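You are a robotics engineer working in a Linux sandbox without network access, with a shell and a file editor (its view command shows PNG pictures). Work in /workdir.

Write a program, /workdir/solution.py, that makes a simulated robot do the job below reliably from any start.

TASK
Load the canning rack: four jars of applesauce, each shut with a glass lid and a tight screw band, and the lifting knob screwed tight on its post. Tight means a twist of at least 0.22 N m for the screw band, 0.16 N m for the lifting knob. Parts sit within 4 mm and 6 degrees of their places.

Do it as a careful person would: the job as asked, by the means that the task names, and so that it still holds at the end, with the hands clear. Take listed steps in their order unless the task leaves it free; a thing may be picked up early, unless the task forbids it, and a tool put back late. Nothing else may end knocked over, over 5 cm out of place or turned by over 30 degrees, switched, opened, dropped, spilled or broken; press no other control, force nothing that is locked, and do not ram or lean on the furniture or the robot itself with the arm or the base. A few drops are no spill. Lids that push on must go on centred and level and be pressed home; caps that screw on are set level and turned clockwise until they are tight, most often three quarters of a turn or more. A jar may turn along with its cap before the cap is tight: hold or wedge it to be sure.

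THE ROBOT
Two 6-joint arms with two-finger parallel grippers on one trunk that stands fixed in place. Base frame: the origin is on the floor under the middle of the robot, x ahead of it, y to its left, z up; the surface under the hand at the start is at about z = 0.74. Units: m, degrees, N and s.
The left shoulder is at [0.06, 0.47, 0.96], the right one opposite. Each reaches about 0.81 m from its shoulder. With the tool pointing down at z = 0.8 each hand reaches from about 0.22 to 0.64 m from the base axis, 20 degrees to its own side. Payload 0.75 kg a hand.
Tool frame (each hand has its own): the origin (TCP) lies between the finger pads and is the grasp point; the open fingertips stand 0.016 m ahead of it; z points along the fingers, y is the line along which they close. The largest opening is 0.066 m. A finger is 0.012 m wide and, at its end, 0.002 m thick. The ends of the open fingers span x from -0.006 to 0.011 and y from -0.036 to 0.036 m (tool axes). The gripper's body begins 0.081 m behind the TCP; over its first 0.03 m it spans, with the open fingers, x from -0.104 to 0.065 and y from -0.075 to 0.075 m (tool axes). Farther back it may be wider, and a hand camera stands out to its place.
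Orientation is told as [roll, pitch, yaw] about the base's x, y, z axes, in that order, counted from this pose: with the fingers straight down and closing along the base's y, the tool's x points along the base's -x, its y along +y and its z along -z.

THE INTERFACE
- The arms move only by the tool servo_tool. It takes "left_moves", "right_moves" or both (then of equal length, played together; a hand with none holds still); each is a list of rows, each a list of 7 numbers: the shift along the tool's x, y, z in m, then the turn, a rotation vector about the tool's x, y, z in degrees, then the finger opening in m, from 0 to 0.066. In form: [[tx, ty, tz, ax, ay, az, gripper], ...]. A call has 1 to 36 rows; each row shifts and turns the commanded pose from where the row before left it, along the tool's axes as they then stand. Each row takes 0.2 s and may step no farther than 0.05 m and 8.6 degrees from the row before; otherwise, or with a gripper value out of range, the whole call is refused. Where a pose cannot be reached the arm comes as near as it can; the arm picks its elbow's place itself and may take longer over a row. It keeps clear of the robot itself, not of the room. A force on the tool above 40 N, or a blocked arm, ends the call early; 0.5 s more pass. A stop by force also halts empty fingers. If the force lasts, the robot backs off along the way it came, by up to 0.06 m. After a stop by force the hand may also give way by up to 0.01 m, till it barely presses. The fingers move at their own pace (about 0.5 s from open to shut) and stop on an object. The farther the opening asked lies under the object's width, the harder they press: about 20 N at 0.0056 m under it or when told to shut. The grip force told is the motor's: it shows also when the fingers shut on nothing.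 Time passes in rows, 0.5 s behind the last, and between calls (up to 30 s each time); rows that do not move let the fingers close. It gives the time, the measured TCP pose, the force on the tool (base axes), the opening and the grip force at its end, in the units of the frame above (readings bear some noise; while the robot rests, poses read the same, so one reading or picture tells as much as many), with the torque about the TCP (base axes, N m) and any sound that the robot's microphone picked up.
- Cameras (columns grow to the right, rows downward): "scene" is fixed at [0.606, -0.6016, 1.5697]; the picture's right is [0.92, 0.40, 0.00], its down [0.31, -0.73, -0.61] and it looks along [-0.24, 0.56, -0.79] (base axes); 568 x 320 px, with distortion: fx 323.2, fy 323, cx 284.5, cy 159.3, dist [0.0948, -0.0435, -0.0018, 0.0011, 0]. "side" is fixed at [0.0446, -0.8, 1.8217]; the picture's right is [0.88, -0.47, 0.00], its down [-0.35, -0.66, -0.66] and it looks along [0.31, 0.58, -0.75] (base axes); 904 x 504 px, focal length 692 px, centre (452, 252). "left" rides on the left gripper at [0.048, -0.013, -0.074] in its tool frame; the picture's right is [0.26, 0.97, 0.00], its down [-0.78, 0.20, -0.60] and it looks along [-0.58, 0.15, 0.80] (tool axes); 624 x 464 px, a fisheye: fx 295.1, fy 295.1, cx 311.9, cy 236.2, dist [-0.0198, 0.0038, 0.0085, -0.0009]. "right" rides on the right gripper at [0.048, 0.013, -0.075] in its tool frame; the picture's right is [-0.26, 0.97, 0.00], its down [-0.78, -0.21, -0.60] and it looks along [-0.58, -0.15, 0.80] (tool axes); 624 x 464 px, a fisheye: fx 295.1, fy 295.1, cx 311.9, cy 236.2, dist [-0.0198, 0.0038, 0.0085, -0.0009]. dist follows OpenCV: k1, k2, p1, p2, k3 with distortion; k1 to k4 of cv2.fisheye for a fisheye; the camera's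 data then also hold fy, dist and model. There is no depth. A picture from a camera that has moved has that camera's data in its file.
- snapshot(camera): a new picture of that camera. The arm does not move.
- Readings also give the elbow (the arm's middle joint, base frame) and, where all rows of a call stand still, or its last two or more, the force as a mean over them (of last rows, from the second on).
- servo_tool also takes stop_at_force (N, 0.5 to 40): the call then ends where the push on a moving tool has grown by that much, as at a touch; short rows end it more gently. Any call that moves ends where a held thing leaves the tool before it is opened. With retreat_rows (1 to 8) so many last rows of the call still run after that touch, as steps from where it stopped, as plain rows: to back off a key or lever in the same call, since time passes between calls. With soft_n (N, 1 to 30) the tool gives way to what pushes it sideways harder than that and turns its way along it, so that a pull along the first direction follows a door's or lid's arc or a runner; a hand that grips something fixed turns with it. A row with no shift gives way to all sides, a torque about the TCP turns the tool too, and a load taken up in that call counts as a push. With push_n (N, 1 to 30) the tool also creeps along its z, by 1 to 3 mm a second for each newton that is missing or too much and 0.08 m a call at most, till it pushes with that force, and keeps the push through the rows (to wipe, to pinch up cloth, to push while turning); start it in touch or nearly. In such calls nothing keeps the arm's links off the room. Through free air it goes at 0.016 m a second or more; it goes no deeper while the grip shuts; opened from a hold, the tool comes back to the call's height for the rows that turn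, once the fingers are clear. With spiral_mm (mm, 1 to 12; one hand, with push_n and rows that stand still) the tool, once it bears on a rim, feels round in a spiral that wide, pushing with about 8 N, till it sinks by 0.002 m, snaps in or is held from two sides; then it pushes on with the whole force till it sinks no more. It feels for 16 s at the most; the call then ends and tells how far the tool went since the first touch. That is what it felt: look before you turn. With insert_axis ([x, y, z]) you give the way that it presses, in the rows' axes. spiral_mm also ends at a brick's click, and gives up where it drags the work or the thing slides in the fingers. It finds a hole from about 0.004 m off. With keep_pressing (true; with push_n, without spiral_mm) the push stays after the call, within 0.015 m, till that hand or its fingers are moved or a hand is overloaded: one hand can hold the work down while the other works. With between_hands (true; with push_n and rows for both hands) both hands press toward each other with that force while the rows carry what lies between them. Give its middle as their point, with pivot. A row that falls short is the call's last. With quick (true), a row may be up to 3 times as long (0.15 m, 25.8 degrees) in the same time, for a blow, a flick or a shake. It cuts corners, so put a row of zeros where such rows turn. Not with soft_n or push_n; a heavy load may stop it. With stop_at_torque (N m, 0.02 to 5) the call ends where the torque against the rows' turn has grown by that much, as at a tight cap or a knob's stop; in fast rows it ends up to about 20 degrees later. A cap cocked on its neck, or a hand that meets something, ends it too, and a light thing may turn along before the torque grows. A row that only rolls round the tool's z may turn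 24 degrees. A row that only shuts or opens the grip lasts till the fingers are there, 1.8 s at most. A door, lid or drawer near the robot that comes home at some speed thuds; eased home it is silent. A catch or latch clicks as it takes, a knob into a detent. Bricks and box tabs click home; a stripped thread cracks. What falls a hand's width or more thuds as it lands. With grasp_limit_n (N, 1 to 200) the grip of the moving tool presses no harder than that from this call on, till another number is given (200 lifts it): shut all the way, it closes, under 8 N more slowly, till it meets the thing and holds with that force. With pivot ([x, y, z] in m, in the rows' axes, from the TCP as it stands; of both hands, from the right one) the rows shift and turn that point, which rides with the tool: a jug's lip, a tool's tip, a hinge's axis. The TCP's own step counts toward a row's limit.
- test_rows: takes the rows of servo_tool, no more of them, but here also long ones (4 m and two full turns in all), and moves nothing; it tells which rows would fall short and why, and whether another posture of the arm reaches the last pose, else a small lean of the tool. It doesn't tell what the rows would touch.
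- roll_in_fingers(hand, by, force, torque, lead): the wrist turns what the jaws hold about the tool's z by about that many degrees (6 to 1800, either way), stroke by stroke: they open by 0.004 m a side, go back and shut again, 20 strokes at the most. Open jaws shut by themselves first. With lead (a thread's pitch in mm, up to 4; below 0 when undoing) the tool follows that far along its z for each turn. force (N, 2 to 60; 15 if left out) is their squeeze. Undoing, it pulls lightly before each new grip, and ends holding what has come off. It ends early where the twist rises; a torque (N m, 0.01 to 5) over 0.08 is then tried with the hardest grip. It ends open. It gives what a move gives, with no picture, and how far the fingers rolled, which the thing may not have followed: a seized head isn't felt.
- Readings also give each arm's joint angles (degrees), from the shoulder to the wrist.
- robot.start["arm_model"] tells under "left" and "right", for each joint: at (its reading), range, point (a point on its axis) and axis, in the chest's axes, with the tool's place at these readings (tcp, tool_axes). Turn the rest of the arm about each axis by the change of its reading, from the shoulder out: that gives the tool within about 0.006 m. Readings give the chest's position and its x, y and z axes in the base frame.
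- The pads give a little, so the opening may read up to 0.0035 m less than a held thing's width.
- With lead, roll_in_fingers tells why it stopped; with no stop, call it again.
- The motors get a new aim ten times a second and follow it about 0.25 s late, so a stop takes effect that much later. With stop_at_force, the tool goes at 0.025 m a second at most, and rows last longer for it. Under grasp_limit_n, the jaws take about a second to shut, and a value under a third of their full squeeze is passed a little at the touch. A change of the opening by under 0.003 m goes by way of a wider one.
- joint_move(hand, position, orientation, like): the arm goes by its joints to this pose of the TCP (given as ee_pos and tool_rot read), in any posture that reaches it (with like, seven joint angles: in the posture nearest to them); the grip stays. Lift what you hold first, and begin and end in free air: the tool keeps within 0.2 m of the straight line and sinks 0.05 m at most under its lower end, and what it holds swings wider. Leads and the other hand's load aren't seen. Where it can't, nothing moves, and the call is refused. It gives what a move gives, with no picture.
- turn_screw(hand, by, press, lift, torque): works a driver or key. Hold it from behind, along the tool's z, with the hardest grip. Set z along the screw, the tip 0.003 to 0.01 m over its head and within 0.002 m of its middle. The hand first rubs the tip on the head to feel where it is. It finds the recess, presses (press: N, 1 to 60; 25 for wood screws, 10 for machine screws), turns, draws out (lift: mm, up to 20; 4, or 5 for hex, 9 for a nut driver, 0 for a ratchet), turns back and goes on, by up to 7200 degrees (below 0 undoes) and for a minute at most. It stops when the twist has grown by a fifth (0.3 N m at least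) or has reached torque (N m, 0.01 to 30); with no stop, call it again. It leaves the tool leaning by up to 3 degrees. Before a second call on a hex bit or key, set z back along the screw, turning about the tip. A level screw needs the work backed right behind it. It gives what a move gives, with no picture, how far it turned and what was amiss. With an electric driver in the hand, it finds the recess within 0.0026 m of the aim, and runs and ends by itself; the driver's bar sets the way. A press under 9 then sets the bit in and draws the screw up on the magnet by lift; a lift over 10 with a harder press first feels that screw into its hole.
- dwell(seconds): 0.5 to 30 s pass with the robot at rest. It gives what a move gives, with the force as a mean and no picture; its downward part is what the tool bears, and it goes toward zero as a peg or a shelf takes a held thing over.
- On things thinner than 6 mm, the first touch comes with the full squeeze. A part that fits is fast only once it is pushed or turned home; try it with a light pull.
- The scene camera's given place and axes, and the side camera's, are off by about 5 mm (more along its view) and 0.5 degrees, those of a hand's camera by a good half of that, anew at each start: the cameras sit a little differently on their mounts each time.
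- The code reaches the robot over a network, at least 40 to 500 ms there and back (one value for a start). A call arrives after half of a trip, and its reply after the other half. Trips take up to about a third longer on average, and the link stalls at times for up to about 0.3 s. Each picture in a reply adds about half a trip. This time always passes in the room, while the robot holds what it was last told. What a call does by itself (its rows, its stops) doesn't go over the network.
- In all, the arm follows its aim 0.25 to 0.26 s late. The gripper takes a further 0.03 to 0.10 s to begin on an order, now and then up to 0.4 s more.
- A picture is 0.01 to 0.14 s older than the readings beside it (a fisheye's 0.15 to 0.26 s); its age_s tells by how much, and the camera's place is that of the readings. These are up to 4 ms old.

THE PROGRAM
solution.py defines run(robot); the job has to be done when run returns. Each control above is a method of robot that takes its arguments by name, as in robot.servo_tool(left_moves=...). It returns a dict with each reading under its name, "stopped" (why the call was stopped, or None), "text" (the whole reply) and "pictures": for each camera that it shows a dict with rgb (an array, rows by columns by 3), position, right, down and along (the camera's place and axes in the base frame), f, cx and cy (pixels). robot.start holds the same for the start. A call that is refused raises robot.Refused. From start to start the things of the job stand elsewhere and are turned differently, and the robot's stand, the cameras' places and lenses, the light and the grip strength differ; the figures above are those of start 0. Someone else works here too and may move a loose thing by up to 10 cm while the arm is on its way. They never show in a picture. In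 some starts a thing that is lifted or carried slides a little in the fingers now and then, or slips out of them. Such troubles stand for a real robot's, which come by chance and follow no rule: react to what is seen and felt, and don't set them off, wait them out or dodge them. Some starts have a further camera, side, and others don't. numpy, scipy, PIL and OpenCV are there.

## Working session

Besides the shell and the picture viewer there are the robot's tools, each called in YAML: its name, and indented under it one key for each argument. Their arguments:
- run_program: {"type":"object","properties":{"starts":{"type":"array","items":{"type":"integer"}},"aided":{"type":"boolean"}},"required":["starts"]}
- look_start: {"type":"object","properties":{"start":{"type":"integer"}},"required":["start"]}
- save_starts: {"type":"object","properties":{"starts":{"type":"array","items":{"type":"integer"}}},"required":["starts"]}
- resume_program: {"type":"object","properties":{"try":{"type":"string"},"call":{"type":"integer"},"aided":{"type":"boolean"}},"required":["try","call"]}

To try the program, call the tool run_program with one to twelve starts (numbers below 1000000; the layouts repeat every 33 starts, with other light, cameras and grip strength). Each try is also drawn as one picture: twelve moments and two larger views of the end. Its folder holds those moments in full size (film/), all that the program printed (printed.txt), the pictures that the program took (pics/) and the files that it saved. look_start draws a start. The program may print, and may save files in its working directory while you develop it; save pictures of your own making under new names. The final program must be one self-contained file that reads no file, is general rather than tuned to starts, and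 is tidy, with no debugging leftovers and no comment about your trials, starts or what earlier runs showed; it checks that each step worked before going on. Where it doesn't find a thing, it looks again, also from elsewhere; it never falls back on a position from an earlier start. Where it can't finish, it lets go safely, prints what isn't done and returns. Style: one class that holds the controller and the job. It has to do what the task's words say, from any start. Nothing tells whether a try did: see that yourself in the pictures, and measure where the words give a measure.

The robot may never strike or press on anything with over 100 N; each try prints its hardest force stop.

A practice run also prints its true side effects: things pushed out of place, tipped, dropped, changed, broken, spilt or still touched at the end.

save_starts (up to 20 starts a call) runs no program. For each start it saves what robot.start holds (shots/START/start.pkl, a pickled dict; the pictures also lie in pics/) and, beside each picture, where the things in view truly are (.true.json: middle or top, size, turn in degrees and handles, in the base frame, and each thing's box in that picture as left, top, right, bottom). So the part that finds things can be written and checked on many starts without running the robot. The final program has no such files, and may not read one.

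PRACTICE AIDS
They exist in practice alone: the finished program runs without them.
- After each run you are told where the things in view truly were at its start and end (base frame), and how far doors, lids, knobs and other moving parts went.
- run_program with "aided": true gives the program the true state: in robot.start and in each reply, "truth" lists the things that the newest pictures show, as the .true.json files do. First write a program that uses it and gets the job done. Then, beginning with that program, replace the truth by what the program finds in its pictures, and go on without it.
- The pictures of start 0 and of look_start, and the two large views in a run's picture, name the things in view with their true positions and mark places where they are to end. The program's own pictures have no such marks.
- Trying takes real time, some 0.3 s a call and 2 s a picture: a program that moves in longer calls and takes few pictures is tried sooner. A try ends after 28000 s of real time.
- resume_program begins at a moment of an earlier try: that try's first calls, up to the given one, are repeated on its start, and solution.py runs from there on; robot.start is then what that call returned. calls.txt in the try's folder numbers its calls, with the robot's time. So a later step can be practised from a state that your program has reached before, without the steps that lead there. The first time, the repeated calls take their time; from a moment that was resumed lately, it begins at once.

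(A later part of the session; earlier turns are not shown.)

```bash
cd /workdir; sed -n 480,963p src/c_job.py
```

```text
        self.calibrated = True

    # Planning

    def in_rack(self, thing):
        return length((thing.at - self.rack.at)[:2]) < RACK_RADIUS

    def footprints(self, margin):
        circles = [(*thing.at[:2], PARTS[thing.kind].radius + margin) for thing in self.things]
        return discs([(*self.rack.at[:2], RACK_RADIUS + margin), *circles])

    def table_room(self):
        """A map of how far each cell lies from the table's edges and from all that is not to be moved."""
        free = cv2.morphologyEx(np.uint8(self.ground | self.footprints(0.006)), cv2.MORPH_CLOSE, np.ones((7, 7)))
        return cv2.distanceTransform(np.uint8(free & ~discs(self.obstacles)), cv2.DIST_L2, 5) * CELL

    def spots(self, thing, movable=()):
        """Places on the table where a thing could stand, and a cost for how cramped each one is."""
        cells = CELLS[::5, ::5].reshape(-1, 3)
        room = np.minimum(on_map(self.table_room(), cells), self.gap(cells[:, None], [thing, *movable]))
        room -= PARTS[thing.kind].radius
        return cells[room > 0.008], 200 * np.clip(0.022 - room[room > 0.008], 0, 1)

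    def stance_costs(self, hand, kind, at, axes, without):
        """The cost of each stance for holding a part here; infinite where it is out of reach or not clear."""
        position, tool = grip_pose(kind, at, axes, bearing(hand, at) + YAWS, TILTS)
        low, high = inverse(hand, position, tool), inverse(hand, position + Z * 0.03, tool)
        usable = reachable(low) & reachable(high)
        costs = np.full(YAWS.shape, np.inf)
        if usable.any():
            points = hand_points(jaws_for(kind))
            body, points = points[:, 2] < -0.03, placed(points, position[usable], tool[usable])
            floor = TABLE + 0.004 * (1 - on_map(self.ground, points))
            sunk = np.clip(floor - points[..., 2], 0, 1).max(1)
            gap = np.minimum(self.gap(points, without), points[:, body, 2].min(1) - TABLE)
            cost = TILTS[usable] / 12 + (YAWS[usable] / 50) ** 2 + np.clip((45 - high[usable, 2]) / 10, 0, 9) ** 2
            cost += np.clip((0.014 - gap) / 0.005, 0, 9) ** 2 + sunk * 700
            costs[usable] = np.where(gap > 0.001, cost, np.inf)
        return costs

    def plan(self, thing, goals, upright=False):
        """The cheapest way for one hand to take a thing to one of these goals with an unchanged tilt, if any."""
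        best = None
        for hand in SIDE:
            taking = self.stance_costs(hand, thing.kind, thing.at, thing.axes, [thing])
            taking += self.chance.uniform(0, 0.3, taking.shape) + np.where(upright & (TILTS > 0), np.inf, 0)
            for goal in goals if np.isfinite(taking).any() else ():
                without = [thing, goal.base] if goal.base.kind in JARS or thing.kind == "knob" else [thing]
                putting = self.stance_costs(hand, thing.kind, place_of(goal), np.eye(3), without)
                costs = taking.min(1) + putting.min(1) + goal.cost
                row = costs.argmin()
                if costs[row] < (best.cost if best else np.inf):
                    best = Record(thing=thing, goal=goal, hand=hand, cost=costs[row], tilt=TILTS[row, 0],
                                  take=YAWS[row, taking[row].argmin()], put=YAWS[row, putting[row].argmin()])
        return best

    def plan_for_any(self, things, goals, upright=False):
        """The cheapest plan for any of these things; failing that, the first leg of a way by another place."""
        plans = [plan for plan in (self.plan(thing, goals, upright) for thing in things) if plan]
        if plans:
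            return min(plans, key=lambda plan: plan.cost)
        for thing in things:
            cells, costs = self.spots(thing)
            reach = length((cells - shoulder(nearer_hand(place_of(goals[0]))))[:, :2])
            costs = costs + 10 * length(cells - thing.at) + 100 * np.clip(reach - UPRIGHT_REACH, 0, 1)
            for cell in cells[np.argsort(costs)][:360:3] if self.plan(thing, [on_table(thing.at)]) else ():
                plan = self.plan(thing, [on_table(cell)])
                if plan and self.plan_from(thing, cell, goals[:3], upright):
                    return plan
        self.survey()
        raise RuntimeError(f"no hand can take a {things[0].kind} to its place")

    def plan_from(self, thing, at, goals, upright):
        """The plan that a thing would have if it stood elsewhere."""
        pose, (thing.at, thing.axes) = (thing.at, thing.axes), (at, np.eye(3))
        plan = self.plan(thing, goals, upright)
        thing.at, thing.axes = pose
        return plan

    def can_screw_at(self, at, without):
        """Whether the right hand can turn a band on a jar here, and the left hand can come to hold the jar."""
        position, tool = grip_pose("shut", at, np.eye(3), np.arange(0, 360, 15), np.zeros(24))
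        return (length((at - shoulder("right"))[:2]) < UPRIGHT_REACH + 0.008 and length(at - shoulder("left")) < 0.77
                and length((at - self.rack.at)[:2]) > RACK_RADIUS
                and self.gap(placed(hand_points(OPEN), position, tool), without).min() > 0.005)

    def rack_goal(self):
        """The nearest place for the rack at which a hand can reach its post from straight above."""
        reach = length((self.rack.at - shoulder(nearer_hand(self.rack.at)))[:2])
        if reach < UPRIGHT_REACH + 0.008:
            return self.rack.at
        goals = np.vstack([ring(UPRIGHT_REACH - 0.005, TABLE, shoulder(hand), count=360) for hand in SIDE])
        ways = self.rack.at + np.linspace(0.2, 1, 9)[:, None, None] * (goals - self.rack.at)
        lack = np.clip(RACK_RADIUS + 0.005 - on_map(self.table_room(), ways).min(0), 0, 1)
        return goals[np.argmin(length(goals - self.rack.at) + 20 * lack)]

    # Handling

    def approach(self, hand, thing, kind, yaw, tilt):
        """Bring the open hand just above a thing; returns the pose in which to hold it as this kind of part."""
        self.use(hand)
        self.set_jaws(hand, jaws_for(kind))
        yaw = yaw + bearing(hand, thing.at)
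        if not thing.gauged:
            self.inspect(hand, thing, thing.axes @ pointing(yaw, tilt), AHEAD)
        part = PARTS[kind]
        above = Z * (part.height - part.hold + part.depth + 0.006)
        position, axes = grip_pose(kind, thing.at, thing.axes, yaw, tilt)
        self.travel(hand, position + above + Z * 0.012, axes)
        for _ in range(3):
            self.settle(hand, position + above, axes, 0.001)
            self.look(hand)
            if not self.knows(thing):
                raise RuntimeError(f"the {kind} has been moved")
            aimed, (position, axes) = position, grip_pose(kind, thing.at, thing.axes, yaw, tilt)
            if length((position - aimed)[:2]) < 0.0015:
                break
        if self.gap(placed(hand_points(jaws_for(kind)), position, axes), [thing]) < -0.004:
            raise RuntimeError(f"something stands in the way beside the {kind}")
        return position, axes

    def take_hold(self, hand, kind, position, axes):
        if self.lower(hand, position, axes) > 0.005:
            raise RuntimeError(f"the fingers do not get down beside the {kind}")
        self.grip(hand, kind)

    def take_along(self, hand, thing):
        """Count a thing as part of the hand."""
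        position, axes = self.pose(hand)
        self.forget(thing)
        self.arms[hand].held = Record(kind=thing.kind, at=(thing.at - position) @ axes * [1, 0, 1],
                                      axes=axes.T @ thing.axes, seen=False)

    def let_go(self, hand):
        """Open the hand and draw it up; returns the thing that it held, as it then stands."""
        arm, (position, axes) = self.arms[hand], self.pose(hand)
        held, arm.held = arm.held, None
        self.set_jaws(hand, jaws_for(held.kind) if held else OPEN)
        self.move(hand, position + Z * 0.035, within_reach(hand, position + Z * 0.035, axes), 0.01)
        if held:
            return Record(kind=held.kind, at=position + axes @ held.at, axes=np.eye(3), range=0.2, sightings=2,
                          view=None, gauged=False)

    def sight_goal(self, hand, goal, axes):
        """Measure a goal and the held part in one picture."""
        held, base = self.arms[hand].held, goal.base
        if base.kind in JARS:
            self.inspect(hand, base, axes, BESIDE)
        else:
            view = self.look_at(hand, place_of(goal) + Z * goal.sink, axes, BESIDE + Z * PARTS[held.kind].hold / 2)
        if not self.holds(hand, held.kind):
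            raise RuntimeError(f"the {held.kind} has slipped")
        if base is self.rack and not self.trace_rack(view):
            raise RuntimeError("the rack has been moved")
        if base.kind == "table":
            covered = 1 - shade_round(view, "bare", ring(PARTS[held.kind].radius, TABLE, base.at))
            if self.gap(base.at[None]) < PARTS[held.kind].radius or not self.rack_found and covered.sum() > 8:
                self.ground &= ~discs([(*base.at[:2], 0.02)])
                raise RuntimeError("the place is taken")
        elif not held.seen or lean_of(axes @ held.axes[:, 2]) > 20:
            raise RuntimeError(f"the {held.kind} sits askew in the fingers")

    def put_down(self, hand, goal, yaw, tilt):
        """Lower the held part into its goal, and try again close by while it does not sink in."""
        held, base = self.arms[hand].held, goal.base
        axes = pointing(yaw + bearing(hand, place_of(goal)), tilt)
        for tries, aside in enumerate(SEARCH, 1):
            self.sight_goal(hand, goal, axes)
            over = place_of(goal) + aside + Z * (goal.sink + 0.004)
            level = leaning(axes @ held.axes[:, 2]).T @ axes
            posed = within_reach(hand, over + Z * 0.012 - level @ held.at, level)
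            above = over - posed @ held.at
            self.travel(hand, above + Z * 0.012, posed)
            self.settle(hand, above, posed, 0.003 if base.kind == "table" else 0.0008)
            short = self.lower(hand, above - Z * (goal.sink + 0.005), posed)
            # A band that rides high on a cocked lid works that flat as it is turned.
            sunk = short < goal.slack * (2 if held.kind == "band" and tries == len(SEARCH) else 1)
            if sunk and (held.kind != "knob" or base is not self.rack or self.catches(hand)):
                return
            self.move(hand, above + Z * 0.004, posed)
        raise RuntimeError(f"the {held.kind} does not go into its place")

    def carry_out(self, plan):
        """Pick a thing up, put it down at its goal and see that it is there."""
        hand, thing, base = plan.hand, plan.thing, plan.goal.base
        if thing.kind == "lid" and not thing.gauged:
            return self.gauge(hand, thing)
        if base is self.rack:
            self.inspect_rack(hand)
        pose = self.approach(hand, thing, thing.kind, plan.take, plan.tilt)
        thing.gauged = False
        self.take_hold(hand, thing.kind, *pose)
        self.take_along(hand, thing)
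        self.put_down(hand, plan.goal, plan.put, plan.tilt)
        axes, thing = self.pose(hand)[1], self.let_go(hand)
        if base.kind in JARS:
            thing, base.kind = base, "lidded" if thing.kind == "lid" else "banded"
        elif base is self.rack and thing.kind == "knob":
            self.knob_on = True
            return
        else:
            self.things.append(thing)
        self.inspect(hand, thing, axes, AHEAD)

    def set_aside(self, thing, wanted):
        """Move a thing to a free place outside the wanted ones, away from the rack's way and the right hand's work."""
        cells, costs = self.spots(thing)
        in_way = distance_to_line(cells, self.rack.at, self.rack_goal()) < RACK_RADIUS + 0.045
        in_work = (length((cells - shoulder("right"))[:, :2]) < UPRIGHT_REACH + 0.07) & (cells[:, 1] > -0.2)
        costs = costs + 10 * length(cells - thing.at) + 5 * in_way + 2 * in_work + 100 * wanted(cells)
        order = np.argsort(costs)[:120:2]
        self.carry_out(self.plan_for_any([thing], [on_table(cells[i], costs[i]) for i in order if costs[i] < 100]))

    # Screwing

    def rewind(self, hand, kind, position):
        """Let go of a cap, turn the wrist back and take hold again."""
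        self.set_jaws(hand, jaws_for(kind))
        self.roll(hand, -WRIST_RANGE - self.joints(hand)[5])
        self.move(hand, position, self.upright(hand))
        self.grip(hand, kind)

    def catches(self, hand):
        """Give the held knob a part of a turn; tells whether it then withstands a light pull."""
        self.roll(hand, 120, 16)
        position, axes = self.pose(hand)
        self.move(hand, position + Z * 0.014, axes, 0.004)
        if self.pose(hand)[0][2] > position[2] + 0.008 and self.reading[hand + "_contact_force"][2] > -5:
            self.roll(hand, -120)
            return False
        self.move(hand, position, axes, 0.004)
        return True

    def tighten(self, hand, kind, step, strokes):
        """Turn a cap clockwise, stroke by stroke, until it resists with plenty of twist or all the fingers give."""
        position, (enough, plenty) = self.pose(hand)[0], TWISTS[kind]
        for _ in range(strokes):
            felt = peak = 0
            while self.joints(hand)[5] < WRIST_RANGE - 5 and self.holds(hand, kind):
                if felt < 0.1:
                    self.roll(hand, WRIST_RANGE - self.joints(hand)[5], step, stop_at_torque=0.13)
                self.roll(hand, 3)
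                felt = self.reading[hand + "_wrist_torque"][2]
                if felt > plenty or peak > max(enough, felt):
                    self.roll(hand, -6)
                    return
                peak = max(peak, felt)
            self.rewind(hand, kind, position)
        raise RuntimeError("the thread does not get tight")

    def side_pose(self, jar):
        """The lowest clear pose in which the left hand can hold a jar from the side, above where it stands."""
        for height, yaw in product(np.arange(0.08, 0.24, 0.01), (0, -10, 10, -20, 20, -30)):
            position, axes = jar.at + Z * height, pointing(bearing("left", jar.at) + yaw, 90)
            way = position - np.outer(np.linspace(0, STANDOFF, 7), axes[:, 2])
            points = placed(hand_points(OPEN), way, axes)
            if (points[..., 2].min() > TABLE + 0.025 and self.gap(points, [jar]).min() > 0.015
                    and inverse("left", way[-1], axes, -1)[4] > -100):
                break
        return position, axes

    def screw_band(self, jar):
        """Start a band on the table, then lift the jar by it and tighten it against the left hand."""
        self.rewind_above("right", "shut", *self.approach("right", jar, "shut", 0, 0))
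        self.roll("right", 2 * WRIST_RANGE, 20)
        self.rewind("right", "shut", self.pose("right")[0] - Z * 0.002)
        self.roll("right", 40, 20)
        position = self.pose("right")[0]
        hold, side = self.side_pose(jar)
        standby = hold - STANDOFF * side[:, 2]
        self.hoist = Record(low=position, top=position + Z * (hold[2] - SIDE_HOLD - TABLE), side=side,
                            standby=standby, aloft=np.append(standby[:2], 1.0) - 0.03 * side[:, 2])
        self.swing("left", self.hoist.aloft, side, -1)
        self.travel("left", standby, side)
        self.move("right", self.hoist.top, self.upright("right"), 0.012)
        self.hold_from_side(self.pose("right")[0] - position + jar.at, side)
        self.tighten("right", "shut", 5, 4)
        jar.kind, jar.at[2] = "shut", TABLE
        self.end_hoist()
        self.inspect("right", jar, pointing(bearing("right", jar.at)), AHEAD)

    def end_hoist(self):
        """Set the hanging jar back on the table, and take both hands away from it."""
        hoist = self.hoist
        if self.arms["left"].opening == 0:
            if self.width("left") > 0.04 and not self.holds("right", "shut", 0.0015):
                self.rewind("right", "shut", hoist.top - Z * 0.003)
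            self.set_jaws("left", OPEN)
        if self.joints("left")[4] < 0:
            self.move("left", hoist.standby, hoist.side)
        if self.holds("right", "shut", 0.008):
            self.lower("right", hoist.low - Z * 0.003, self.upright("right"))
        self.let_go("right")
        self.roll("right", -self.joints("right")[5])
        if self.joints("left")[4] < 0:
            self.travel("left", hoist.aloft, hoist.side)
        self.park("left")
        self.hoist = None

    def rewind_above(self, hand, kind, position, axes):
        """Turn the open hand back to the start of its range, go down and take hold of a cap."""
        self.roll(hand, -WRIST_RANGE - self.joints(hand)[5])
        self.take_hold(hand, kind, position, axes @ about(Z, -WRIST_RANGE - self.posture(hand, position, axes)[5]))

    def hold_from_side(self, at, side):
        """Find the jar that hangs in the right hand, and grip its body with the left one."""
        fit = trace([self.view_of(self.snapshot("left"))], [SHUT_JAR], at, np.eye(3),
                    (0.004, 0.004, 0.002), 2, pivot=0.07, reaches=(20, 12, 8, 5, 3))
        if fit.score < 0.3:
            raise RuntimeError("the jar has not come up with its band")
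        hold = fit.at + SIDE_HOLD * fit.axes[:, 2]
        self.settle("left", hold - 0.05 * side[:, 2], side, 0.0012, -0.012 * side[:, 2])
        self.move("left", hold, side, 0.008)
        if length(self.pose("left")[0] - hold) > 0.008:
            raise RuntimeError("the left hand does not get round the jar")
        self.grip("left", "jar", 0.008)

    def screw_knob(self, hand):
        self.inspect_rack(hand)
        self.set_jaws(hand, jaws_for("knob"))
        position, axes = grip_pose("knob", self.rack.at + Z * 0.108, np.eye(3), bearing(hand, self.rack.at), 0)
        self.travel(hand, position + Z * 0.04, axes)
        self.settle(hand, position + Z * 0.028, axes, 0.0007)
        self.knob_on = False
        self.rewind_above(hand, "knob", position, axes)
        self.knob_on = True
        self.tighten(hand, "knob", 16, 12)
        self.knob_tight = True
        self.let_go(hand)
        self.roll(hand, -self.joints(hand)[5])

    # The job

    def shut_next_jar(self, jars):
        """Take the jar that is furthest along one step further."""
        stage = max(JARS.index(jar.kind) for jar in jars)
        jars = [jar for jar in jars if jar.kind == JARS[stage]]
        ready = [jar for jar in jars if self.can_screw_at(jar.at, [jar])]
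        if not ready:
            self.bring_to_work(min(jars, key=lambda jar: length(jar.at - shoulder("right"))))
        elif ready[0].kind == "banded":
            self.screw_band(ready[0])
        else:
            kind, sink, slack = ("lid", 0.0055, 0.003) if ready[0].kind == "jar" else ("band", 0.013, 0.004)
            self.carry_out(self.plan_for_any(self.needed(kind), [seat(ready[0], Z * 0.0625, sink, slack)]))

    def bring_to_work(self, jar):
        """Bring a jar to where its band can be screwed on, or clear such a place."""
        others = [thing for thing in self.things if thing is not jar and not self.in_rack(thing)]
        for movable in [[], *([other] for other in others), others]:
            cells, costs = self.spots(jar, movable)
            reach = length((cells - shoulder("right"))[:, :2])
            costs = costs + 20 * length(cells - shoulder("left")) + 40 * np.clip(reach - 0.53, 0, 1)
            order = [i for i in np.argsort(costs) if reach[i] < UPRIGHT_REACH and costs[i] < 19][:30]
            goals = [on_table(cells[i], costs[i]) for i in order if self.can_screw_at(cells[i], [jar, *movable])]
            if goals and not movable:
                return self.carry_out(self.plan_for_any([jar], goals))
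            if goals:
                at = goals[0].base.at
                blocker = min(movable, key=lambda thing: length(thing.at - at))
                return self.set_aside(blocker, lambda cells: length(cells - at) < 0.11)
        raise RuntimeError("there is no room to work")

    def empty_wells(self):
        """The empty wells as goals; those far from the arms are to be filled first."""
        wells = [seat(self.rack, well + Z * PLATE, WELL_RIM - PLATE + 0.003, 0.009) for well in WELLS]
        for well in wells:
            well.cost = -150 * length(place_of(well) - shoulder(nearer_hand(place_of(well))))
        return [well for well in wells if all(length(jar.at - place_of(well)) > 0.02 for jar in self.known(*JARS))]

    def drag_rack(self, goal):
        """Clear the rack's way, then pull it by its post to where the knob can be screwed on."""
        for thing in self.things:
            way = RACK_RADIUS + PARTS[thing.kind].radius + 0.008
            if not self.in_rack(thing) and distance_to_line(thing.at, self.rack.at, goal) < way:
                return self.set_aside(thing, lambda cells: distance_to_line(cells, self.rack.at, goal) < way + 0.012)
        hand = nearer_hand(goal)
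        self.inspect_rack(hand)
        self.set_jaws(hand, 0.04)
        post = self.rack.at + Z * 0.106
        axes = within_reach(hand, post + Z * 0.04, pointing(bearing(hand, post)))
        self.travel(hand, post + Z * 0.045, axes)
        self.settle(hand, post + Z * 0.035, axes, 0.002)
        self.lower(hand, post, axes)
        self.set_jaws(hand, 0)
        if not 0.004 < self.width(hand) < 0.02:
            raise RuntimeError("the hand has missed the post")
        start = self.pose(hand)[0]
        self.move(hand, post + goal - self.rack.at, axes, 0.008)
        self.shift_rack(self.rack.at + self.pose(hand)[0] - start, self.rack.axes)
        self.set_jaws(hand, 0.04)
        self.move(hand, self.pose(hand)[0] + Z * 0.04, axes)
        self.inspect_rack(hand)

    def needed(self, *kinds):
        """The loose things of these kinds; if none is known, the table is looked over again."""
        things = ([thing for thing in self.known(*kinds) if not self.in_rack(thing)]
                  or [thing for thing in self.things if thing.kind in kinds and not self.in_rack(thing)])
        if not things:
            self.survey()
            raise RuntimeError(f"no {kinds[0]} was in sight")
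        return things

    def loaded(self):
        return [jar for jar in self.known("shut") if self.rack and self.in_rack(jar)]

    def step(self):
        """Do the next thing that the job needs."""
        if not self.rack_found:
            return self.survey()
        loose = self.needed(*JARS) if len(self.loaded()) < 4 else []
        shut = [jar for jar in loose if jar.kind == "shut"]
        unshut = [jar for jar in self.known(*JARS) if jar.kind != "shut"]
        plans = [plan for plan in (self.plan(jar, self.empty_wells()) for jar in shut) if plan]
        in_work = [jar for jar in shut if self.can_screw_at(jar.at, [jar])]
        goal = self.rack_goal()
        if plans:
            self.carry_out(min(plans, key=lambda plan: plan.cost))
        elif unshut and in_work:
            self.set_aside(in_work[0], lambda cells: length((cells - shoulder("right"))[:, :2]) < UPRIGHT_REACH + 0.05)
        elif unshut:
            self.shut_next_jar(unshut)
        elif goal is not self.rack.at:
            self.drag_rack(goal)
        elif shut:
            self.carry_out(self.plan_for_any(shut, self.empty_wells()))
        elif not self.knob_on:
            self.carry_out(self.plan_for_any(self.needed("knob"), [seat(self.rack, Z * 0.111, 0.006, 0.006)], True))
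        else:
            self.screw_knob(nearer_hand(self.rack.at))

    def recover(self):
        """Set down what the hands still hold, and draw them back."""
        if self.hoist:
            self.end_hoist()
        for hand, arm in self.arms.items():
            if arm.held and self.width(hand) < 0.02:
                arm.held = None
            if arm.held:
                self.put_down(hand, *self.refuge(hand))
                self.things.append(self.let_go(hand))
            elif not arm.parked:
                self.let_go(hand)
                self.roll(hand, -self.joints(hand)[5])

    def refuge(self, hand):
        """A free place nearby for the held part, and the stance in which it stands there."""
        held = self.arms[hand].held
        row = np.argmin(abs(TILTS[:, 0] - np.degrees(np.arcsin(-held.axes[0, 2]))))
        cells, costs = self.spots(held)
        costs = costs + 20 * length(cells - self.pose(hand)[0]) + self.chance.uniform(0, 1, len(costs))
        for limit, cell in product((6, np.inf), cells[np.argsort(costs)]):
            stances = self.stance_costs(hand, held.kind, cell, np.eye(3), [])[row]
            if stances.min() < limit:
                return on_table(cell), YAWS[row, stances.argmin()], TILTS[row, 0]
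        raise RuntimeError(f"there is no room to set the {held.kind} down")

    def missing(self):
        """What is not done, in words."""
        count = 4 - len(self.loaded())
        return [f"{count} jars are not shut and loaded"] * (count > 0) + ["the knob is not tight"] * (not self.knob_tight)

    def run(self):
        failures, troubled = [], False
        for _ in range(100):
            try:
                if troubled:
                    self.recover()
                    troubled = False
                if self.missing() and len(failures) <= MAX_FAILURES:
                    self.step()
                    continue
                for hand in SIDE:
                    self.park(hand)
                break
            except (RuntimeError, self.robot.Refused) as trouble:
                failures.append(trouble)
                troubled = True
        if self.missing():
            print("Not done:", "; ".join(self.missing()), *(f"({trouble})" for trouble in failures[-1:]))


def run(robot):
    CanningJob(robot).run()
```

```bash
cd /workdir; cat dev.py; echo ------; cat rp.py; echo ------; cat t32.py; echo ------; cat osim.py; echo -----; cat ed.py
```

```text
# ---- development wrapper (not part of the final program)
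import pickle, traceback, time as _time
np.set_printoptions(precision=4, suppress=True, linewidth=220)
_NM = {'jar': 'preserving jar', 'lidded': 'preserving jar', 'banded': 'preserving jar', 'shut': 'preserving jar', 'lid': 'glass lid', 'band': 'screw band', 'knob': 'lifting knob', 'rack': 'canning rack'}

EXPERIMENT = None; MAX_FAILURES = 4


def run(robot):
    log = []; out = open('ev.txt', 'w'); st = Record(n=0, truth=[], depth=0, pics=0, t=0)
    def say(*a): print('%4d %5.0f' % (st.n, st.t), ' ' * st.depth, *a, file=out, flush=True)
    class Proxy:
        start = robot.start; Refused = robot.Refused
        def __getattr__(s, name):
            def f(**k):
                r = getattr(robot, name)(**k); st.n += 1; st.t = r.get('time', st.t)
                if r.get('truth'): st.truth = r['truth']
                if name != 'snapshot':
                    if r.get('stopped'): say('STOP', r['stopped'][:110])
                    for l in r['text'].split('\n'):
                        if 'out of reach' in l or 'sound' in l.lower() or 'fell short' in l: say('TEXT', l[:170])
                    log.append(dict(kind=name, n=st.n, args=k, r={a: b for a, b in r.items() if a not in ('pictures', 'truth')}))
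                return r
            return f
    job = CanningJob(Proxy())
    def tr(kind, at, axes):
        h = POST_TOP if kind == 'rack' else .068 if kind in JARS else PARTS[kind].height
        c = at + axes[:, 2] * h / 2; T = [t for t in st.truth if t['name'] == _NM[kind]]
        if not T: return ''
        t = min(T, key=lambda t: length(t['centre'] - c)); return 'err%s tilt%s' % (np.round((c - t['centre']) * 1000, 1), t['tilt'])
    def fmt(a):
        if isinstance(a, Record):
            if hasattr(a, 'thing'): return 'PLAN %s %s->%s %s t%d y%d/%d c%.1f' % (a.hand, fmt(a.thing), a.goal.base.kind, place_of(a.goal).round(3), a.tilt, a.take, a.put, a.cost)
            if hasattr(a, 'kind'): return '%s%s' % (a.kind, a.at.round(3))
            return '.'
        if isinstance(a, np.ndarray): return str(a.round(4)) if a.size < 4 else '.'
        return str(a) if isinstance(a, (str, int, float)) else '.'
    def wrapm(name, after=None, before=True):
        f = getattr(job, name)
        def g(*a, **k):
            if before: say(name, *map(fmt, a)); st.depth += 1
            try:
                r = f(*a, **k)
                if after: after(r, *a)
                return r
            except RuntimeError as e:
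                if name in ('step', 'recover'): say('TROUBLE', e)
                raise
            finally:
                if before: st.depth -= 1
        setattr(job, name, g)
    for n in ('carry_out', 'screw_band', 'screw_knob', 'drag_rack', 'recover', 'set_aside', 'end_hoist'): wrapm(n)
    wrapm('step', before=False)
    def a_survey(r):
        say('errors', *[(h, a.error.round(1)) for h, a in job.arms.items()]); say('obstacles', len(job.obstacles), 'rack', job.rack.at)
        say(*['%s%s#%d' % (t.kind, t.at.round(3), t.sightings) for t in job.things])
        pickle.dump((job.ground, job.obstacles, [(t.kind, t.at) for t in job.things], job.rack), open('map%d.pkl' % st.n, 'wb'))
    wrapm('survey', a_survey)
    def a_snap(shot, hand):
        arm = job.arms[hand]; st.pics += 1; shot.n = st.n
        log.append(dict(kind='snap', n=st.n, hand=hand, q=shot.q, opening=shot.opening, truth=st.truth, held=arm.held and dict(vars(arm.held)),
                        things=[(t.kind, t.at.copy(), t.axes) for t in job.things], rack=job.rack and (job.rack.at, job.rack.axes), other=job.pose('right' if hand == 'left' else 'left'),
                        png=cv2.imencode('.png', shot.rgb)[1]))
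    wrapm('snapshot', a_snap, False)
    def a_look(view, hand):
        held = job.arms[hand].held
        if held: say('inhand', held.kind, held.seen, (held.at * 1000).round(1), 'lean%.1f' % lean_of((view.tool[1] @ held.axes)[:, 2]), tr(held.kind, view.tool[0] + view.tool[1] @ held.at, view.tool[1] @ held.axes))
    wrapm('look', a_look, False)
    wrapm('inspect', lambda r, h, t, *a: say('seen', fmt(t), tr(t.kind, t.at, t.axes)), False)
    wrapm('trace_rack', lambda r, v: say('rack', r, job.rack.at, '%.1f' % turn_of(job.rack.axes)[2], tr('rack', job.rack.at, job.rack.axes)), False)
    wrapm('gauge', lambda r, h, t: say('gauged', fmt(t), 'lean%.1f' % lean_of(t.axes[:, 2]), tr('lid', t.at, t.axes)), False)
    wrapm('catches', lambda r, h: say('catches', r, [(e['r'][h + '_ee_pos'][2], e['r'][h + '_contact_force'][2]) for e in log[-3:]]), False)
    def a_side(r, at, side):
        T = [t for t in st.truth if t['name'] == _NM['jar']]; t = min(T, key=lambda t: length(t['centre'] - at)) if T else None
        say('side', (job.pose('left')[0]).round(4), 'jar', t and t['centre'], 'F', job.reading['left_contact_force'], job.reading['right_contact_force'])
    wrapm('hold_from_side', a_side, False)
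    def a_settle(r, h, p, *a): say('settle', h[0], ((job.pose(h)[0] - p) * 1000).round(1))
    wrapm('settle', a_settle, False)
    wrapm('lower', lambda r, h, p, *a: say('lower', h[0], ((job.pose(h)[0] - p) * 1000).round(1), 'F', job.reading[h + '_contact_force']), False)
    wrapm('set_jaws', lambda r, h, o, *a: o or say('grip', h[0], job.width(h), job.reading[h + '_finger_force']), False)
    wrapm('roll', lambda r, h, a, *b: a > 0 and say('roll', h[0], int(a), 'q6 %d' % job.joints(h)[5], 'T', job.reading[h + '_wrist_torque'][2], 'z%.4f' % job.pose(h)[0][2], 'F', job.reading[h + '_contact_force'], job.width(h), r), False)
    try:
        EXPERIMENT(job, say) if EXPERIMENT else job.run()
        say('END', job.missing())
        print('END', job.missing(), 'calls', st.n, 'pics', st.pics, 't', st.t)
    except Exception:
        say(traceback.format_exc()); print(traceback.format_exc()[-600:])
    finally:
        pickle.dump(dict(log=log, arms={h: dict(error=a.error, camera=a.camera, table=getattr(a, 'table', None)) for h, a in job.arms.items()}), open('log.pkl', 'wb'))
------
import pickle,glob,sys,time
exec(''.join(open(f'src/{n}.py').read() for n in('a_geom','b_vision','c_job')))
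from zoom import grid
np.set_printoptions(precision=4,suppress=True,linewidth=200)
NM={'jar':'preserving jar','lidded':'preserving jar','banded':'preserving jar','shut':'preserving jar','lid':'glass lid','band':'screw band','knob':'lifting knob','rack':'canning rack'}
def load(run):
    D=pickle.load(open(glob.glob(f'runs/{run}*/log.pkl')[0] if '_start' not in run else f'runs/{run}/log.pkl','rb'))
    job=CanningJob.__new__(CanningJob); job.arms={h:Record(held=None,**a) for h,a in D['arms'].items()}
    job.things=[]; job.obstacles=[]; job.rack=None; job.rack_found=True; job.ground=np.zeros(CELLS.shape[:2],bool); job.log=D['log']
    job.snaps=[Record(**{k:v for k,v in e.items() if k!='png'},png=e['png']) for e in D['log'] if e['kind']=='snap']; return job
def shot(e): return Record(hand=e.hand,q=e.q,opening=e.opening,rgb=cv2.imdecode(e.png,1))
def vw(job,e):
    job.arms[e.hand].held=e.held and Record(**e.held); return job.view_of(shot(e))
def at_n(job,n): return min(job.snaps,key=lambda e:abs(e.n-n))
def draw(v,things=(),txt='',k=1):
    im=cv2.cvtColor(v.rgb,4).copy(); edge=cv2.morphologyEx(v.clear,cv2.MORPH_GRADIENT,np.ones((2,2)))>0; im[edge]=(255,80,0)
    for d in things:
        for o in PARTS[d.kind].shape:
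            P=find_edges(v,o,d.at,d.axes,3)[0]
            for p in project(v,P): cv2.circle(im,(int(p[0]+.5),int(p[1]+.5)),1,(0,0,255),-1)
        p=project(v,d.at+Z*PARTS[d.kind].mark); cv2.putText(im,d.kind,(int(p[0]-12),int(p[1]+4)),0,.45,(255,255,255))
    im=cv2.resize(im,None,fx=k,fy=k,interpolation=cv2.INTER_AREA); cv2.putText(im,txt,(3,15),0,.5,(0,255,255)); return im
def show(run,ns,k=.75,cols=4):
    job=load(run); ims=[]
    for n in ns:
        e=at_n(job,n); v=vw(job,e); D=detect(v,0); h=job.arms[e.hand].held
        if h: D.append(Record(kind=h.kind,at=v.tool[0]+v.tool[1]@h.at,axes=v.tool[1]@h.axes)); 
        ims.append(draw(v,D,'%s %d %s'%(run[-9:],e.n,e.hand),k))
    return ims
if __name__=='__main__':
    ims=[]
    for a in sys.argv[1:]:
        r,ns=a.split(':'); ims+=show(r,[int(n) for n in ns.split(',')])
    grid(ims,min(4,len(ims)))
------
from rp import *
from t31 import big
def trace_lid2(views, lid):
    part = PARTS["lid"]
    gasket, mark = part.shape[0], lid.at + part.mark * lid.axes[:, 2]
    frames = turn([(x, y, 0) for x, y in product(range(-36, 37, 2), repeat=2)])
    misses, marks, fits_ = 0, [], []
    for view in views:
        fits = [trace([view], [gasket], mark - part.mark * axes[:, 2], axes, 0.01, 20, pivot=part.mark, reaches=(16, 10, 6, 4, 3, 3))
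                for axes in (np.eye(3), *turn(ring(25, 0, count=4)))]
        fit = max(fits, key=lambda fit: fit.score); fits_.append(fit)
        rays = (placed(gasket.points[::4], fit.at, fit.axes) - view.eye) @ frames
        cut = rays / -rays[..., 2:]
        squares = (cut[..., :2] ** 2).sum(-1, keepdims=True)
        terms = np.linalg.pinv(cut) @ squares
        middle = np.append(terms[:, :2, 0] / 2, -np.ones((len(frames), 1)), 1)
        radii = length(cut - middle[:, None])
        misses = misses + (fit.score>.6) * radii.var(1) / radii.mean(1) ** 2
        marks.append(view.eye + (frames @ middle[..., None])[..., 0] * 0.01894 / radii.mean(1)[:, None])
    best = np.argmin(misses + 0.04 * (length(np.array(marks) - mark) ** 2).sum(0))
    axes = frames[best]; M=np.array(marks)[:, best]
    return Record(at=M.mean(0) - part.mark * axes[:, 2], axes=axes, M=M, miss=np.sqrt(misses[best]), flat=np.sqrt(misses[len(frames)//2]), fits=fits_)
if __name__=='__main__':
  ims=[]
  for run in ('029_start33','029_start73'):
    job=load(run)
    for l in open(f'runs/{run}/ev.txt'):
        if ' gauged' in l:
            n=int(l[:4]); S=[e for e in job.snaps if e.n<=n][-3:]; xy=np.array([float(x) for x in l[l.index('[')+1:l.index(']')].split()])
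            V=[vw(job,e) for e in S]; th=[x for x in S[-1].things if x[0]=='lid' and length(x[1][:2]-xy[:2])<.02][0]
            t=min([t for t in S[-1].truth if 'glass' in t['name']],key=lambda t:length(np.array(t['centre'][:2])-xy[:2]))
            t0=time.time(); f=trace_lid2(V,Record(at=th[1],axes=th[2]))
            print(run,n,'tilt',t['tilt'],'fit %.1f'%lean_of(f.axes[:,2]),'miss %.4f flat %.4f'%(f.miss,f.flat),[round(x.score,2) for x in f.fits],'err',((f.at+f.axes[:,2]*.0065-t['centre'])*1000).round(1),((f.M-f.M.mean(0))*1000).round(1).tolist(),t['centre'],'%.1fs'%(time.time()-t0))
            ims+=[big(v,PARTS['lid'].shape[:1],x.at,x.axes,'%d'%n,k=1.5) for v,x in zip(V,f.fits)]
  grid(ims,9)
------
import sys,time,pickle
exec(''.join(open(f'src/{n}.py').read() for n in('a_geom','b_vision','c_job')))
from common import truth
from multiprocessing import Pool
K={'preserving jar':'jar','glass lid':'lid','screw band':'band','lifting knob':'knob'}
class Sim(CanningJob):
    def __init__(s,n):
        T=truth(n); s.log=[]; s.chance=np.random.default_rng(0); s.knob_on=s.knob_tight=False; s.rack_found=True; s.things=[]; s.leaf=1
        g=lambda nm:([t for t in T if t['name']==nm]+[None])[0]
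        r=g('canning rack'); c=np.array(r['centre']); s.rack=Record(kind='rack',at=np.r_[c[:2],TABLE],axes=about(Z,r['yaw'])); s.c=c
        b=g('lid board') or dict(centre=c+[-.02,-.175,0],yaw=90); bc=np.array(b['centre'])
        for t in T:
            if t['name'] in K:
                k=K[t['name']]; ax=about(X,t['tilt']*(1 if t['centre'][1]<bc[1] else -1))
                s.things.append(Record(kind=k,at=np.array(t['centre'])-ax[:,2]*PARTS[k].height/2,axes=ax,sightings=5,range=.1,gauged=True))
        front=min(c[0]-.235,min(t.at[0] for t in s.things)-.042); left=max(c[1]+.29,max(t.at[1] for t in s.things)+.035)
        L=(CELLS-bc)@about(Z,b['yaw'])
        s.table=(CELLS[...,0]>front)&(CELLS[...,1]<left)&~((abs(L[...,0])<.035)&(abs(L[...,1])<.15))&~((CELLS[...,0]>c[0]+.2)&(abs(CELLS[...,1]-c[1]-.02)<.22))
        gh=g('gear head'); gh=np.array(gh['centre']) if gh else c+[-.08,-.42,0]; m=g('motor unit'); m=np.array(m['centre']) if m else gh+[.11,0,0]
        s.obstacles=[(*gh[:2],.028,.80),(*m[:2],.03,.87),(gh[0]-.043,gh[1]-.083,.03,.78)]
        s.obstacles+=[(x,y,.018,TABLE+min(.22,.015+1.5*(x-c[0]-.19))) for x in np.arange(c[0]+.2,c[0]+.34,.02) for y in np.arange(c[1]-.18,c[1]+.22,.02)]
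        s.ground=np.zeros_like(s.table); s.upd()
    def upd(s): s.ground=s.ground|(s.table&~s.footprints(.002))
    def survey(s): raise RuntimeError('survey')
    def carry_out(s,p):
        t,g=p.thing,p.goal; at=place_of(g); gs=[]
        for a,ax,y,wo in((t.at,t.axes,p.take,[t]),(at,np.eye(3),p.put,[t,g.base] if g.base.kind in JARS or t.kind=='knob' else [t])):
            P=placed(hand_points(jaws_for(t.kind)),*grip_pose(t.kind,a,ax,bearing(p.hand,a)+y,p.tilt)); gs.append(s.gap(P,wo))
            Q=P[abs(P[:,1]-s.c[1]-.02)<.22]
            if len(Q): s.leaf=min(s.leaf,((s.c[0]+.2+.75*(Q[:,2]-TABLE)-Q[:,0])*.8).min())
        s.log.append('%s%s%s%d%s'%(t.kind,{'table':'>T','rack':'>R'}.get(g.base.kind,''),p.hand[0].upper(),p.tilt,'!%d'%(min(gs)*1000) if min(gs)<.006 else ''))
        if g.base.kind in JARS: s.forget(t); g.base.kind='lidded' if t.kind=='lid' else 'banded'
        else: t.at=at; t.axes=np.eye(3)
        if t.kind=='knob' and g.base is s.rack: s.knob_on=True
        s.upd()
    def screw_band(s,j):
        p,a=s.side_pose(j); j.kind='shut'; s.log.append('S(%.2f,%.2f,h%d)'%(*j.at[:2],(p[2]-TABLE)*100-2.8))
    def drag_rack(s,goal):
        for t in s.things:
            if not s.in_rack(t) and distance_to_line(t.at,s.rack.at,goal)<RACK_RADIUS+PARTS[t.kind].radius+.008: return CanningJob.drag_rack(s,goal)
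        s.log.append('DRAG%.2f'%length(goal-s.rack.at)); s.shift_rack(goal,s.rack.axes); s.upd()
    def screw_knob(s,h): s.knob_tight=True
def one(n):
    s=Sim(n); t=time.time()
    try:
        for i in range(45):
            if not s.missing(): break
            s.step()
        else: s.log.append('LOOP')
    except RuntimeError as e: s.log.append('FAIL '+str(e))
    return n,s.log,s.leaf,time.time()-t
if __name__=='__main__':
    V='-v' in sys.argv; N=[int(a) for a in sys.argv[1:] if a!='-v']
    for n,log,leaf,t in Pool(2).imap(one,N or range(33)):
        import re
        odd=[l for l in log if '!' in l or l.startswith(('FAIL','LOOP','DRAG')) or re.match('(lid|band|knob|shut)>T',l) or re.search('[LR](40|45|50)',l)]
        print(n,len(log),'leaf%.3f'%leaf,'%ds'%t,' '.join(log if V else odd[:14]),'h',max([int(l[l.index('h')+1:-1]) for l in log if l.startswith('S(')]+[0]))
-----
# tiny editing helper over the three source files
F=['src/a_geom.py','src/b_vision.py','src/c_job.py']; S=[open(f).read() for f in F]
def rep(x,y):
    n=[s.count(x) for s in S]; assert sum(n)==1,(n,x[:80]); i=n.index(1); S[i]=S[i].replace(x,y); open(F[i],'w').write(S[i])
def between(a,b,y):
    n=[s.count(a) for s in S]; assert sum(n)==1,(n,a); i=n.index(1); p=S[i].index(a); q=S[i].index(b,p+1); S[i]=S[i][:p]+y+S[i][q:]; open(F[i],'w').write(S[i])
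```

```bash
cd /workdir; sed -n 1,135p runs/029_start50/ev.txt | cut -c1-190; df -h . | tail -1
```

```text
   0     0  survey
  36    84   errors ('left', array([-0.2, -1. ,  0.5,  0.8,  2.1,  1.4,  4.5, -0.7, -0.5, -0.1,  0. ])) ('right', array([ 1.9, -0.6,  0.5, -6. , -1.3, -3.2, -5.1,  3.4, -1.8,  0. , -0. ]))
  36    84   obstacles 410 rack [ 0.4927 -0.0497  0.74  ]
  36    84   jar[0.444 0.209 0.74 ]#4 jar[0.534 0.121 0.74 ]#6 band[0.305 0.034 0.74 ]#8 knob[0.428 0.119 0.74 ]#5 jar[0.618 0.213 0.74 ]#5 jar[0.32  0.191 0.74 ]#3 lid[ 0.29  -0.173  0.744]
  36    84  carry_out PLAN left jar[0.32  0.191 0.74 ]->table [ 0.288 -0.05   0.74 ] t0 y0/0 c12.9
  41   116   seen jar[0.322 0.191 0.74 ] err[1.  0.7 0. ] tilt0
  43   123   settle l [-0.7  0.3  0.8]
  45   127   settle l [-0.2  0.6  0.5]
  47   133   lower l [-0.2 -1.4  0.6] F [0.6, -1.1, -1.4]
  48   135   grip l 0.0547 24.2
  50   140   inhand jar True [ 6.3  0.6 42.4] lean5.2 err[-2.1  0.4  1.6] tilt6
  53   149   settle l [-1.2 -0.5  2.1]
  55   155   lower l [ 0.  -3.3  5.2] F [-4.6, 11.0, -0.7]
  58   160   inhand jar True [ 6.8  0.3 48.8] lean5.4 err[-2.3  0.3  1.6] tilt6
  60   167   settle l [-1.3 -1.8 -1.9]
  62   172   lower l [ 2.3 -0.6  2.5] F [0.6, 0.1, 0.3]
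  66   180   seen jar[ 0.292 -0.053  0.74 ] err[-0.3 -0.5  0.2] tilt0
  66   180  carry_out PLAN right lid[ 0.405 -0.21   0.745]->jar [ 0.292 -0.053  0.803] t0 y0/0 c0.1
  75   202   gauged lid[ 0.402 -0.206  0.745] lean9.6 err[-1.4 -1.2 -2.1] tilt0
  75   202  carry_out PLAN right lid[ 0.29  -0.173  0.744]->jar [ 0.292 -0.053  0.803] t0 y0/0 c0.0
  82   218   gauged lid[ 0.29  -0.174  0.747] lean24.7 err[-1.7 -2.   0.4] tilt24
  82   218  carry_out PLAN right lid[ 0.402 -0.206  0.745]->jar [ 0.292 -0.053  0.803] t0 y-10/0 c0.0
  85   228   settle r [-0.1  0.3  0.4]
  88   235   lower r [2.6 0.6 5.8] F [-6.5, -3.6, 12.4]
  88   235  TROUBLE the fingers do not get down beside the lid
  88   235  recover
  91   240  carry_out PLAN right lid[ 0.401 -0.207  0.746]->jar [ 0.292 -0.053  0.803] t0 y0/0 c0.0
  98   254   gauged lid[ 0.405 -0.206  0.748] lean0.0 err[-2.1 -1.   0.2] tilt0
  98   254  carry_out PLAN right lid[ 0.407 -0.307  0.74 ]->jar [ 0.292 -0.053  0.803] t0 y0/0 c0.0
 105   270   gauged lid[ 0.407 -0.308  0.737] lean9.4 err[-1.6 -0.8 -2.5] tilt0
 105   270  carry_out PLAN right lid[ 0.405 -0.206  0.748]->jar [ 0.292 -0.053  0.803] t0 y-10/0 c0.2
 112   290   settle r [-0.3  0.8 -0.3]
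 114   295   lower r [-1.3 -0.7 -1. ] F [-3.6, -3.0, -1.4]
 115   297   grip r 0.047 18.4
 117   301   inhand lid True [ 2.9 -0.5 17.5] lean1.1 err[-1.5 -2.3  0.7] tilt0
 117   301   seen jar[ 0.292 -0.053  0.74 ] err[-0.2 -0.8  0.2] tilt0
 119   308   settle r [ 0.   0.1 -2.5]
 121   313   lower r [0.5 2.3 6.1] F [1.8, 1.8, 11.0]
 124   319   inhand lid True [ 2.7 -0.3 17.8] lean0.6 err[-2.3 -1.5 -0.3] tilt0
 124   319   seen jar[ 0.291 -0.051  0.74 ] err[-0.7 -1.1  0.2] tilt0
 129   334   settle r [-0.4 -0.6  0.4]
 131   340   lower r [0.8 3.6 6.4] F [-0.8, 0.6, 7.3]
 134   346   inhand lid True [ 2.9 -0.4 17.6] lean1.0 err[-2.2 -2.  -0.5] tilt0
 134   346   seen jar[ 0.291 -0.05   0.74 ] err[-0.9 -0.8  0.2] tilt0
 136   352   settle r [-0.  -0.2 -0.8]
 138   358   lower r [1.2 0.6 1.1] F [0.4, -0.8, 5.3]
 142   366   seen lidded[ 0.29 -0.05  0.74] err[-2.2 -1.7 -0.1] tilt0
 142   366  carry_out PLAN right band[0.305 0.033 0.74 ]->lidded [ 0.29  -0.05   0.802] t0 y-10/0 c0.1
 145   371   seen band[0.305 0.033 0.74 ] err[-1.9 -1.2  0.7] tilt0
 150   386   settle r [ 0.8  0.1 -1.4]
 153   394   lower r [0.9 1.2 0.5] F [0.3, 0.8, -1.1]
 154   395   grip r 0.0555 24.2
 156   399   inhand band True [ 5.5 -0.6 19.8] lean1.0 err[-2.3 -2.4  0.2] tilt0
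 156   399   seen lidded[ 0.29  -0.049  0.74 ] err[-1.6 -1.1 -0. ] tilt0
 162   418   settle r [-0.  -0.7 -1.2]
 163   421   lower r [ 0.3 -0.5  1.3] F [0.5, 1.2, 3.0]
 167   428   seen banded[ 0.291 -0.05   0.742] err[-1.3 -1.9  1.9] tilt0
 167   428  screw_band banded[ 0.291 -0.05   0.742]
 170   433   seen banded[ 0.29  -0.05   0.742] err[-1.7 -1.8  2. ] tilt0
 172   440   settle r [-0.5 -0.5 -0.8]
 175   447   lower r [-0.5 -2.  -1.4] F [-2.2, -3.9, -1.5]
 176   449   grip r 0.0549 24.1
 177   453   roll r 320 q6 159 T 0.02 z0.8170 F [-1.5, -3.2, 1.2] 0.0549 False
 181   463   grip r 0.0552 24.2
 182   464   roll r 40 q6 -119 T 0.01 z0.8153 F [1.7, 1.2, 0.8] 0.0552 False
 188   481   settle l [ 0.8  0.5 -0.3]
 190   487   grip l 0.0525 23.5
 190   487   side [ 0.2899 -0.0502  0.8343] jar [0.293, -0.048, 0.836] F [-0.6, 1.2, 0.0] [0.4, 2.1, -2.6]
 192   500   roll r 279 q6 158 T 0.02 z0.8771 F [-0.7, -4.0, -4.7] 0.0552 False
 193   501   roll r 3 q6 162 T 0.08 z0.8771 F [0.0, -0.9, -3.9] 0.0552 False
 197   511   grip r 0.0556 24.5
 198   521   STOP stopped in row 36 (right hand): the torque grew by the amount asked; the commanded pose is now the measured on
 198   521   roll r 319 q6 16 T -0.16 z0.8763 F [1.5, 2.9, -0.3] 0.0554 True
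 199   522   roll r 3 q6 17 T 0.2 z0.8762 F [-1.2, -1.9, -0.4] 0.0554 False
 200   523   roll r 3 q6 20 T 0.21 z0.8761 F [-1.5, -3.5, 0.2] 0.0554 False
 201   524   roll r 3 q6 23 T 0.36 z0.8762 F [-2.5, -4.5, 0.4] 0.0551 False
 202   526   roll r 3 q6 26 T 0.41 z0.8763 F [-2.4, -3.7, 1.4] 0.0551 False
 203   527   end_hoist
 206   538    lower r [-0.8  1.2 -0.1] F [0.6, 3.3, 4.7]
 213   554   seen shut[ 0.292 -0.046  0.738] err[-1.6 -1.5 -2.3] tilt0
 213   554  carry_out PLAN right shut[ 0.292 -0.046  0.738]->rack [ 0.538 -0.002  0.745] t30 y0/0 c-99.3
 215   558   rack True [ 0.4924 -0.0493  0.74  ] 1.4 err[-2.6 -0.3  0.5] tilt0
 218   565   seen shut[ 0.292 -0.045  0.737] err[-1.5  0.4 -2.6] tilt0
 221   574   settle r [-0.2  0.7  0.3]
 223   579   lower r [ 0.7 -1.  -1.1] F [-1.5, -4.0, -0.8]
 224   581   grip r 0.0552 24.3
 226   586   inhand shut True [39.   0.5 66.5] lean3.1 err[-1.2 -0.4 -4.1] tilt1
 226   586   rack True [ 0.4924 -0.0493  0.74  ] 1.4 err[-2.6 -0.3  0.5] tilt0
 233   609   settle r [-0.8  1.  -2.1]
 234   612   lower r [-0.3 -0.5  1.2] F [-5.2, -4.9, -3.7]
 238   619   seen shut[0.541 0.    0.739] err[ 0.3  1.1 -5.8] tilt0
 238   619  carry_out PLAN left jar[0.534 0.122 0.74 ]->table [0.288 0.012 0.74 ] t5 y0/0 c13.0
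 243   633   seen jar[0.535 0.122 0.74 ] err[-0.6  1.   0.2] tilt0
 245   640   settle l [-0.2  0.3  0.6]
 248   649   lower l [-0.9 -0.1 -4.3] F [-3.5, 2.2, -2.1]
 249   650   grip l 0.0552 24.1
 251   655   inhand jar True [ 8.6  0.2 41. ] lean0.7 err[-2.8  2.6  0.2] tilt0
 253   661   settle l [-1.   0.9 -2.3]
 255   667   lower l [ 0.5 -2.   2.7] F [-2.6, 4.5, -2.7]
 259   674   seen jar[0.289 0.009 0.74 ] err[-1.2  0.3  0.1] tilt0
 259   674  carry_out PLAN right lid[ 0.29  -0.174  0.747]->jar [0.289 0.009 0.803] t0 y20/0 c0.8
 266   696   settle r [ 0.2 -0.3  0.4]
 270   706   settle r [-0.1  0.2  0.9]
 272   710   lower r [-0.6 -0.7 -0.5] F [-1.5, -1.5, -1.9]
 273   712   grip r 0.047 18.8
 275   716   inhand lid True [ 3.1 -0.3 17.8] lean2.5 err[-1.9 -2.2  0.4] tilt4
 275   716   seen jar[0.29  0.009 0.74 ] err[-0.2 -0.2  0.2] tilt0
 282   738   settle r [-0.5 -1.3 -1.6]
 284   744   lower r [-0.5  3.6  6. ] F [2.9, 3.8, 9.5]
 287   749   inhand lid True [ 3.  -0.4 17.9] lean3.1 err[-2.1 -1.7  0.1] tilt4
 287   749   seen jar[0.289 0.011 0.74 ] err[-0.6 -0.8  0.2] tilt0
 289   755   settle r [-0.6 -0.2 -0.5]
 291   761   lower r [-0.   0.2  1.5] F [-1.8, -4.4, -1.2]
 295   768   seen lidded[0.289 0.011 0.74 ] err[-1.2 -0.8 -0.1] tilt0
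 295   768  carry_out PLAN right band[ 0.281 -0.363  0.74 ]->lidded [0.289 0.011 0.802] t0 y0/0 c0.1
 298   776   seen band[ 0.28  -0.363  0.74 ] err[-2.  -1.2  0.2] tilt0
 305   797   settle r [1.8 0.3 0.2]
 307   802   lower r [-0.6  0.2  0.4] F [0.1, -0.5, -1.7]
 308   804   grip r 0.0552 24.2
 310   809   inhand band True [ 3.7 -0.8 20.4] lean3.0 err[-1.7 -2.   0.4] tilt3
 310   809   seen lidded[0.289 0.012 0.74 ] err[-0.7 -0.5  0.1] tilt0
 315   825   settle r [-0.2  0.7  1.1]
 317   831   lower r [0.7 0.4 2.8] F [-2.6, -6.9, -2.5]
 321   838   seen banded[0.288 0.013 0.742] err[-1.6 -1.4  1.9] tilt0
 321   838  screw_band banded[0.288 0.013 0.742]
 324   843   seen banded[0.288 0.013 0.742] err[-1.8 -1.4  1.9] tilt0
 328   855   settle r [-0.6 -0.1 -0.2]
 332   866   lower r [ 0.4 -0.5 -3.2] F [1.7, 2.0, -1.2]
 333   868   grip r 0.0555 23.7
 334   872   roll r 320 q6 159 T -0.04 z0.8162 F [-3.3, -7.9, -2.3] 0.0555 False
 338   882   grip r 0.0561 23.7
 339   883   roll r 40 q6 -119 T 0.0 z0.8168 F [-3.9, -7.4, 0.0] 0.0561 False
 344   898   settle l [ 1.  -0.9 -0.8]
 346   904   grip l 0.052 23.9
 346   904   side [0.2878 0.0116 0.834 ] jar [0.29, 0.015, 0.835] F [-0.4, -1.5, -0.4] [2.0, 3.1, -3.4]
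/dev/vda        252G  2.1G   80G   3% /
```

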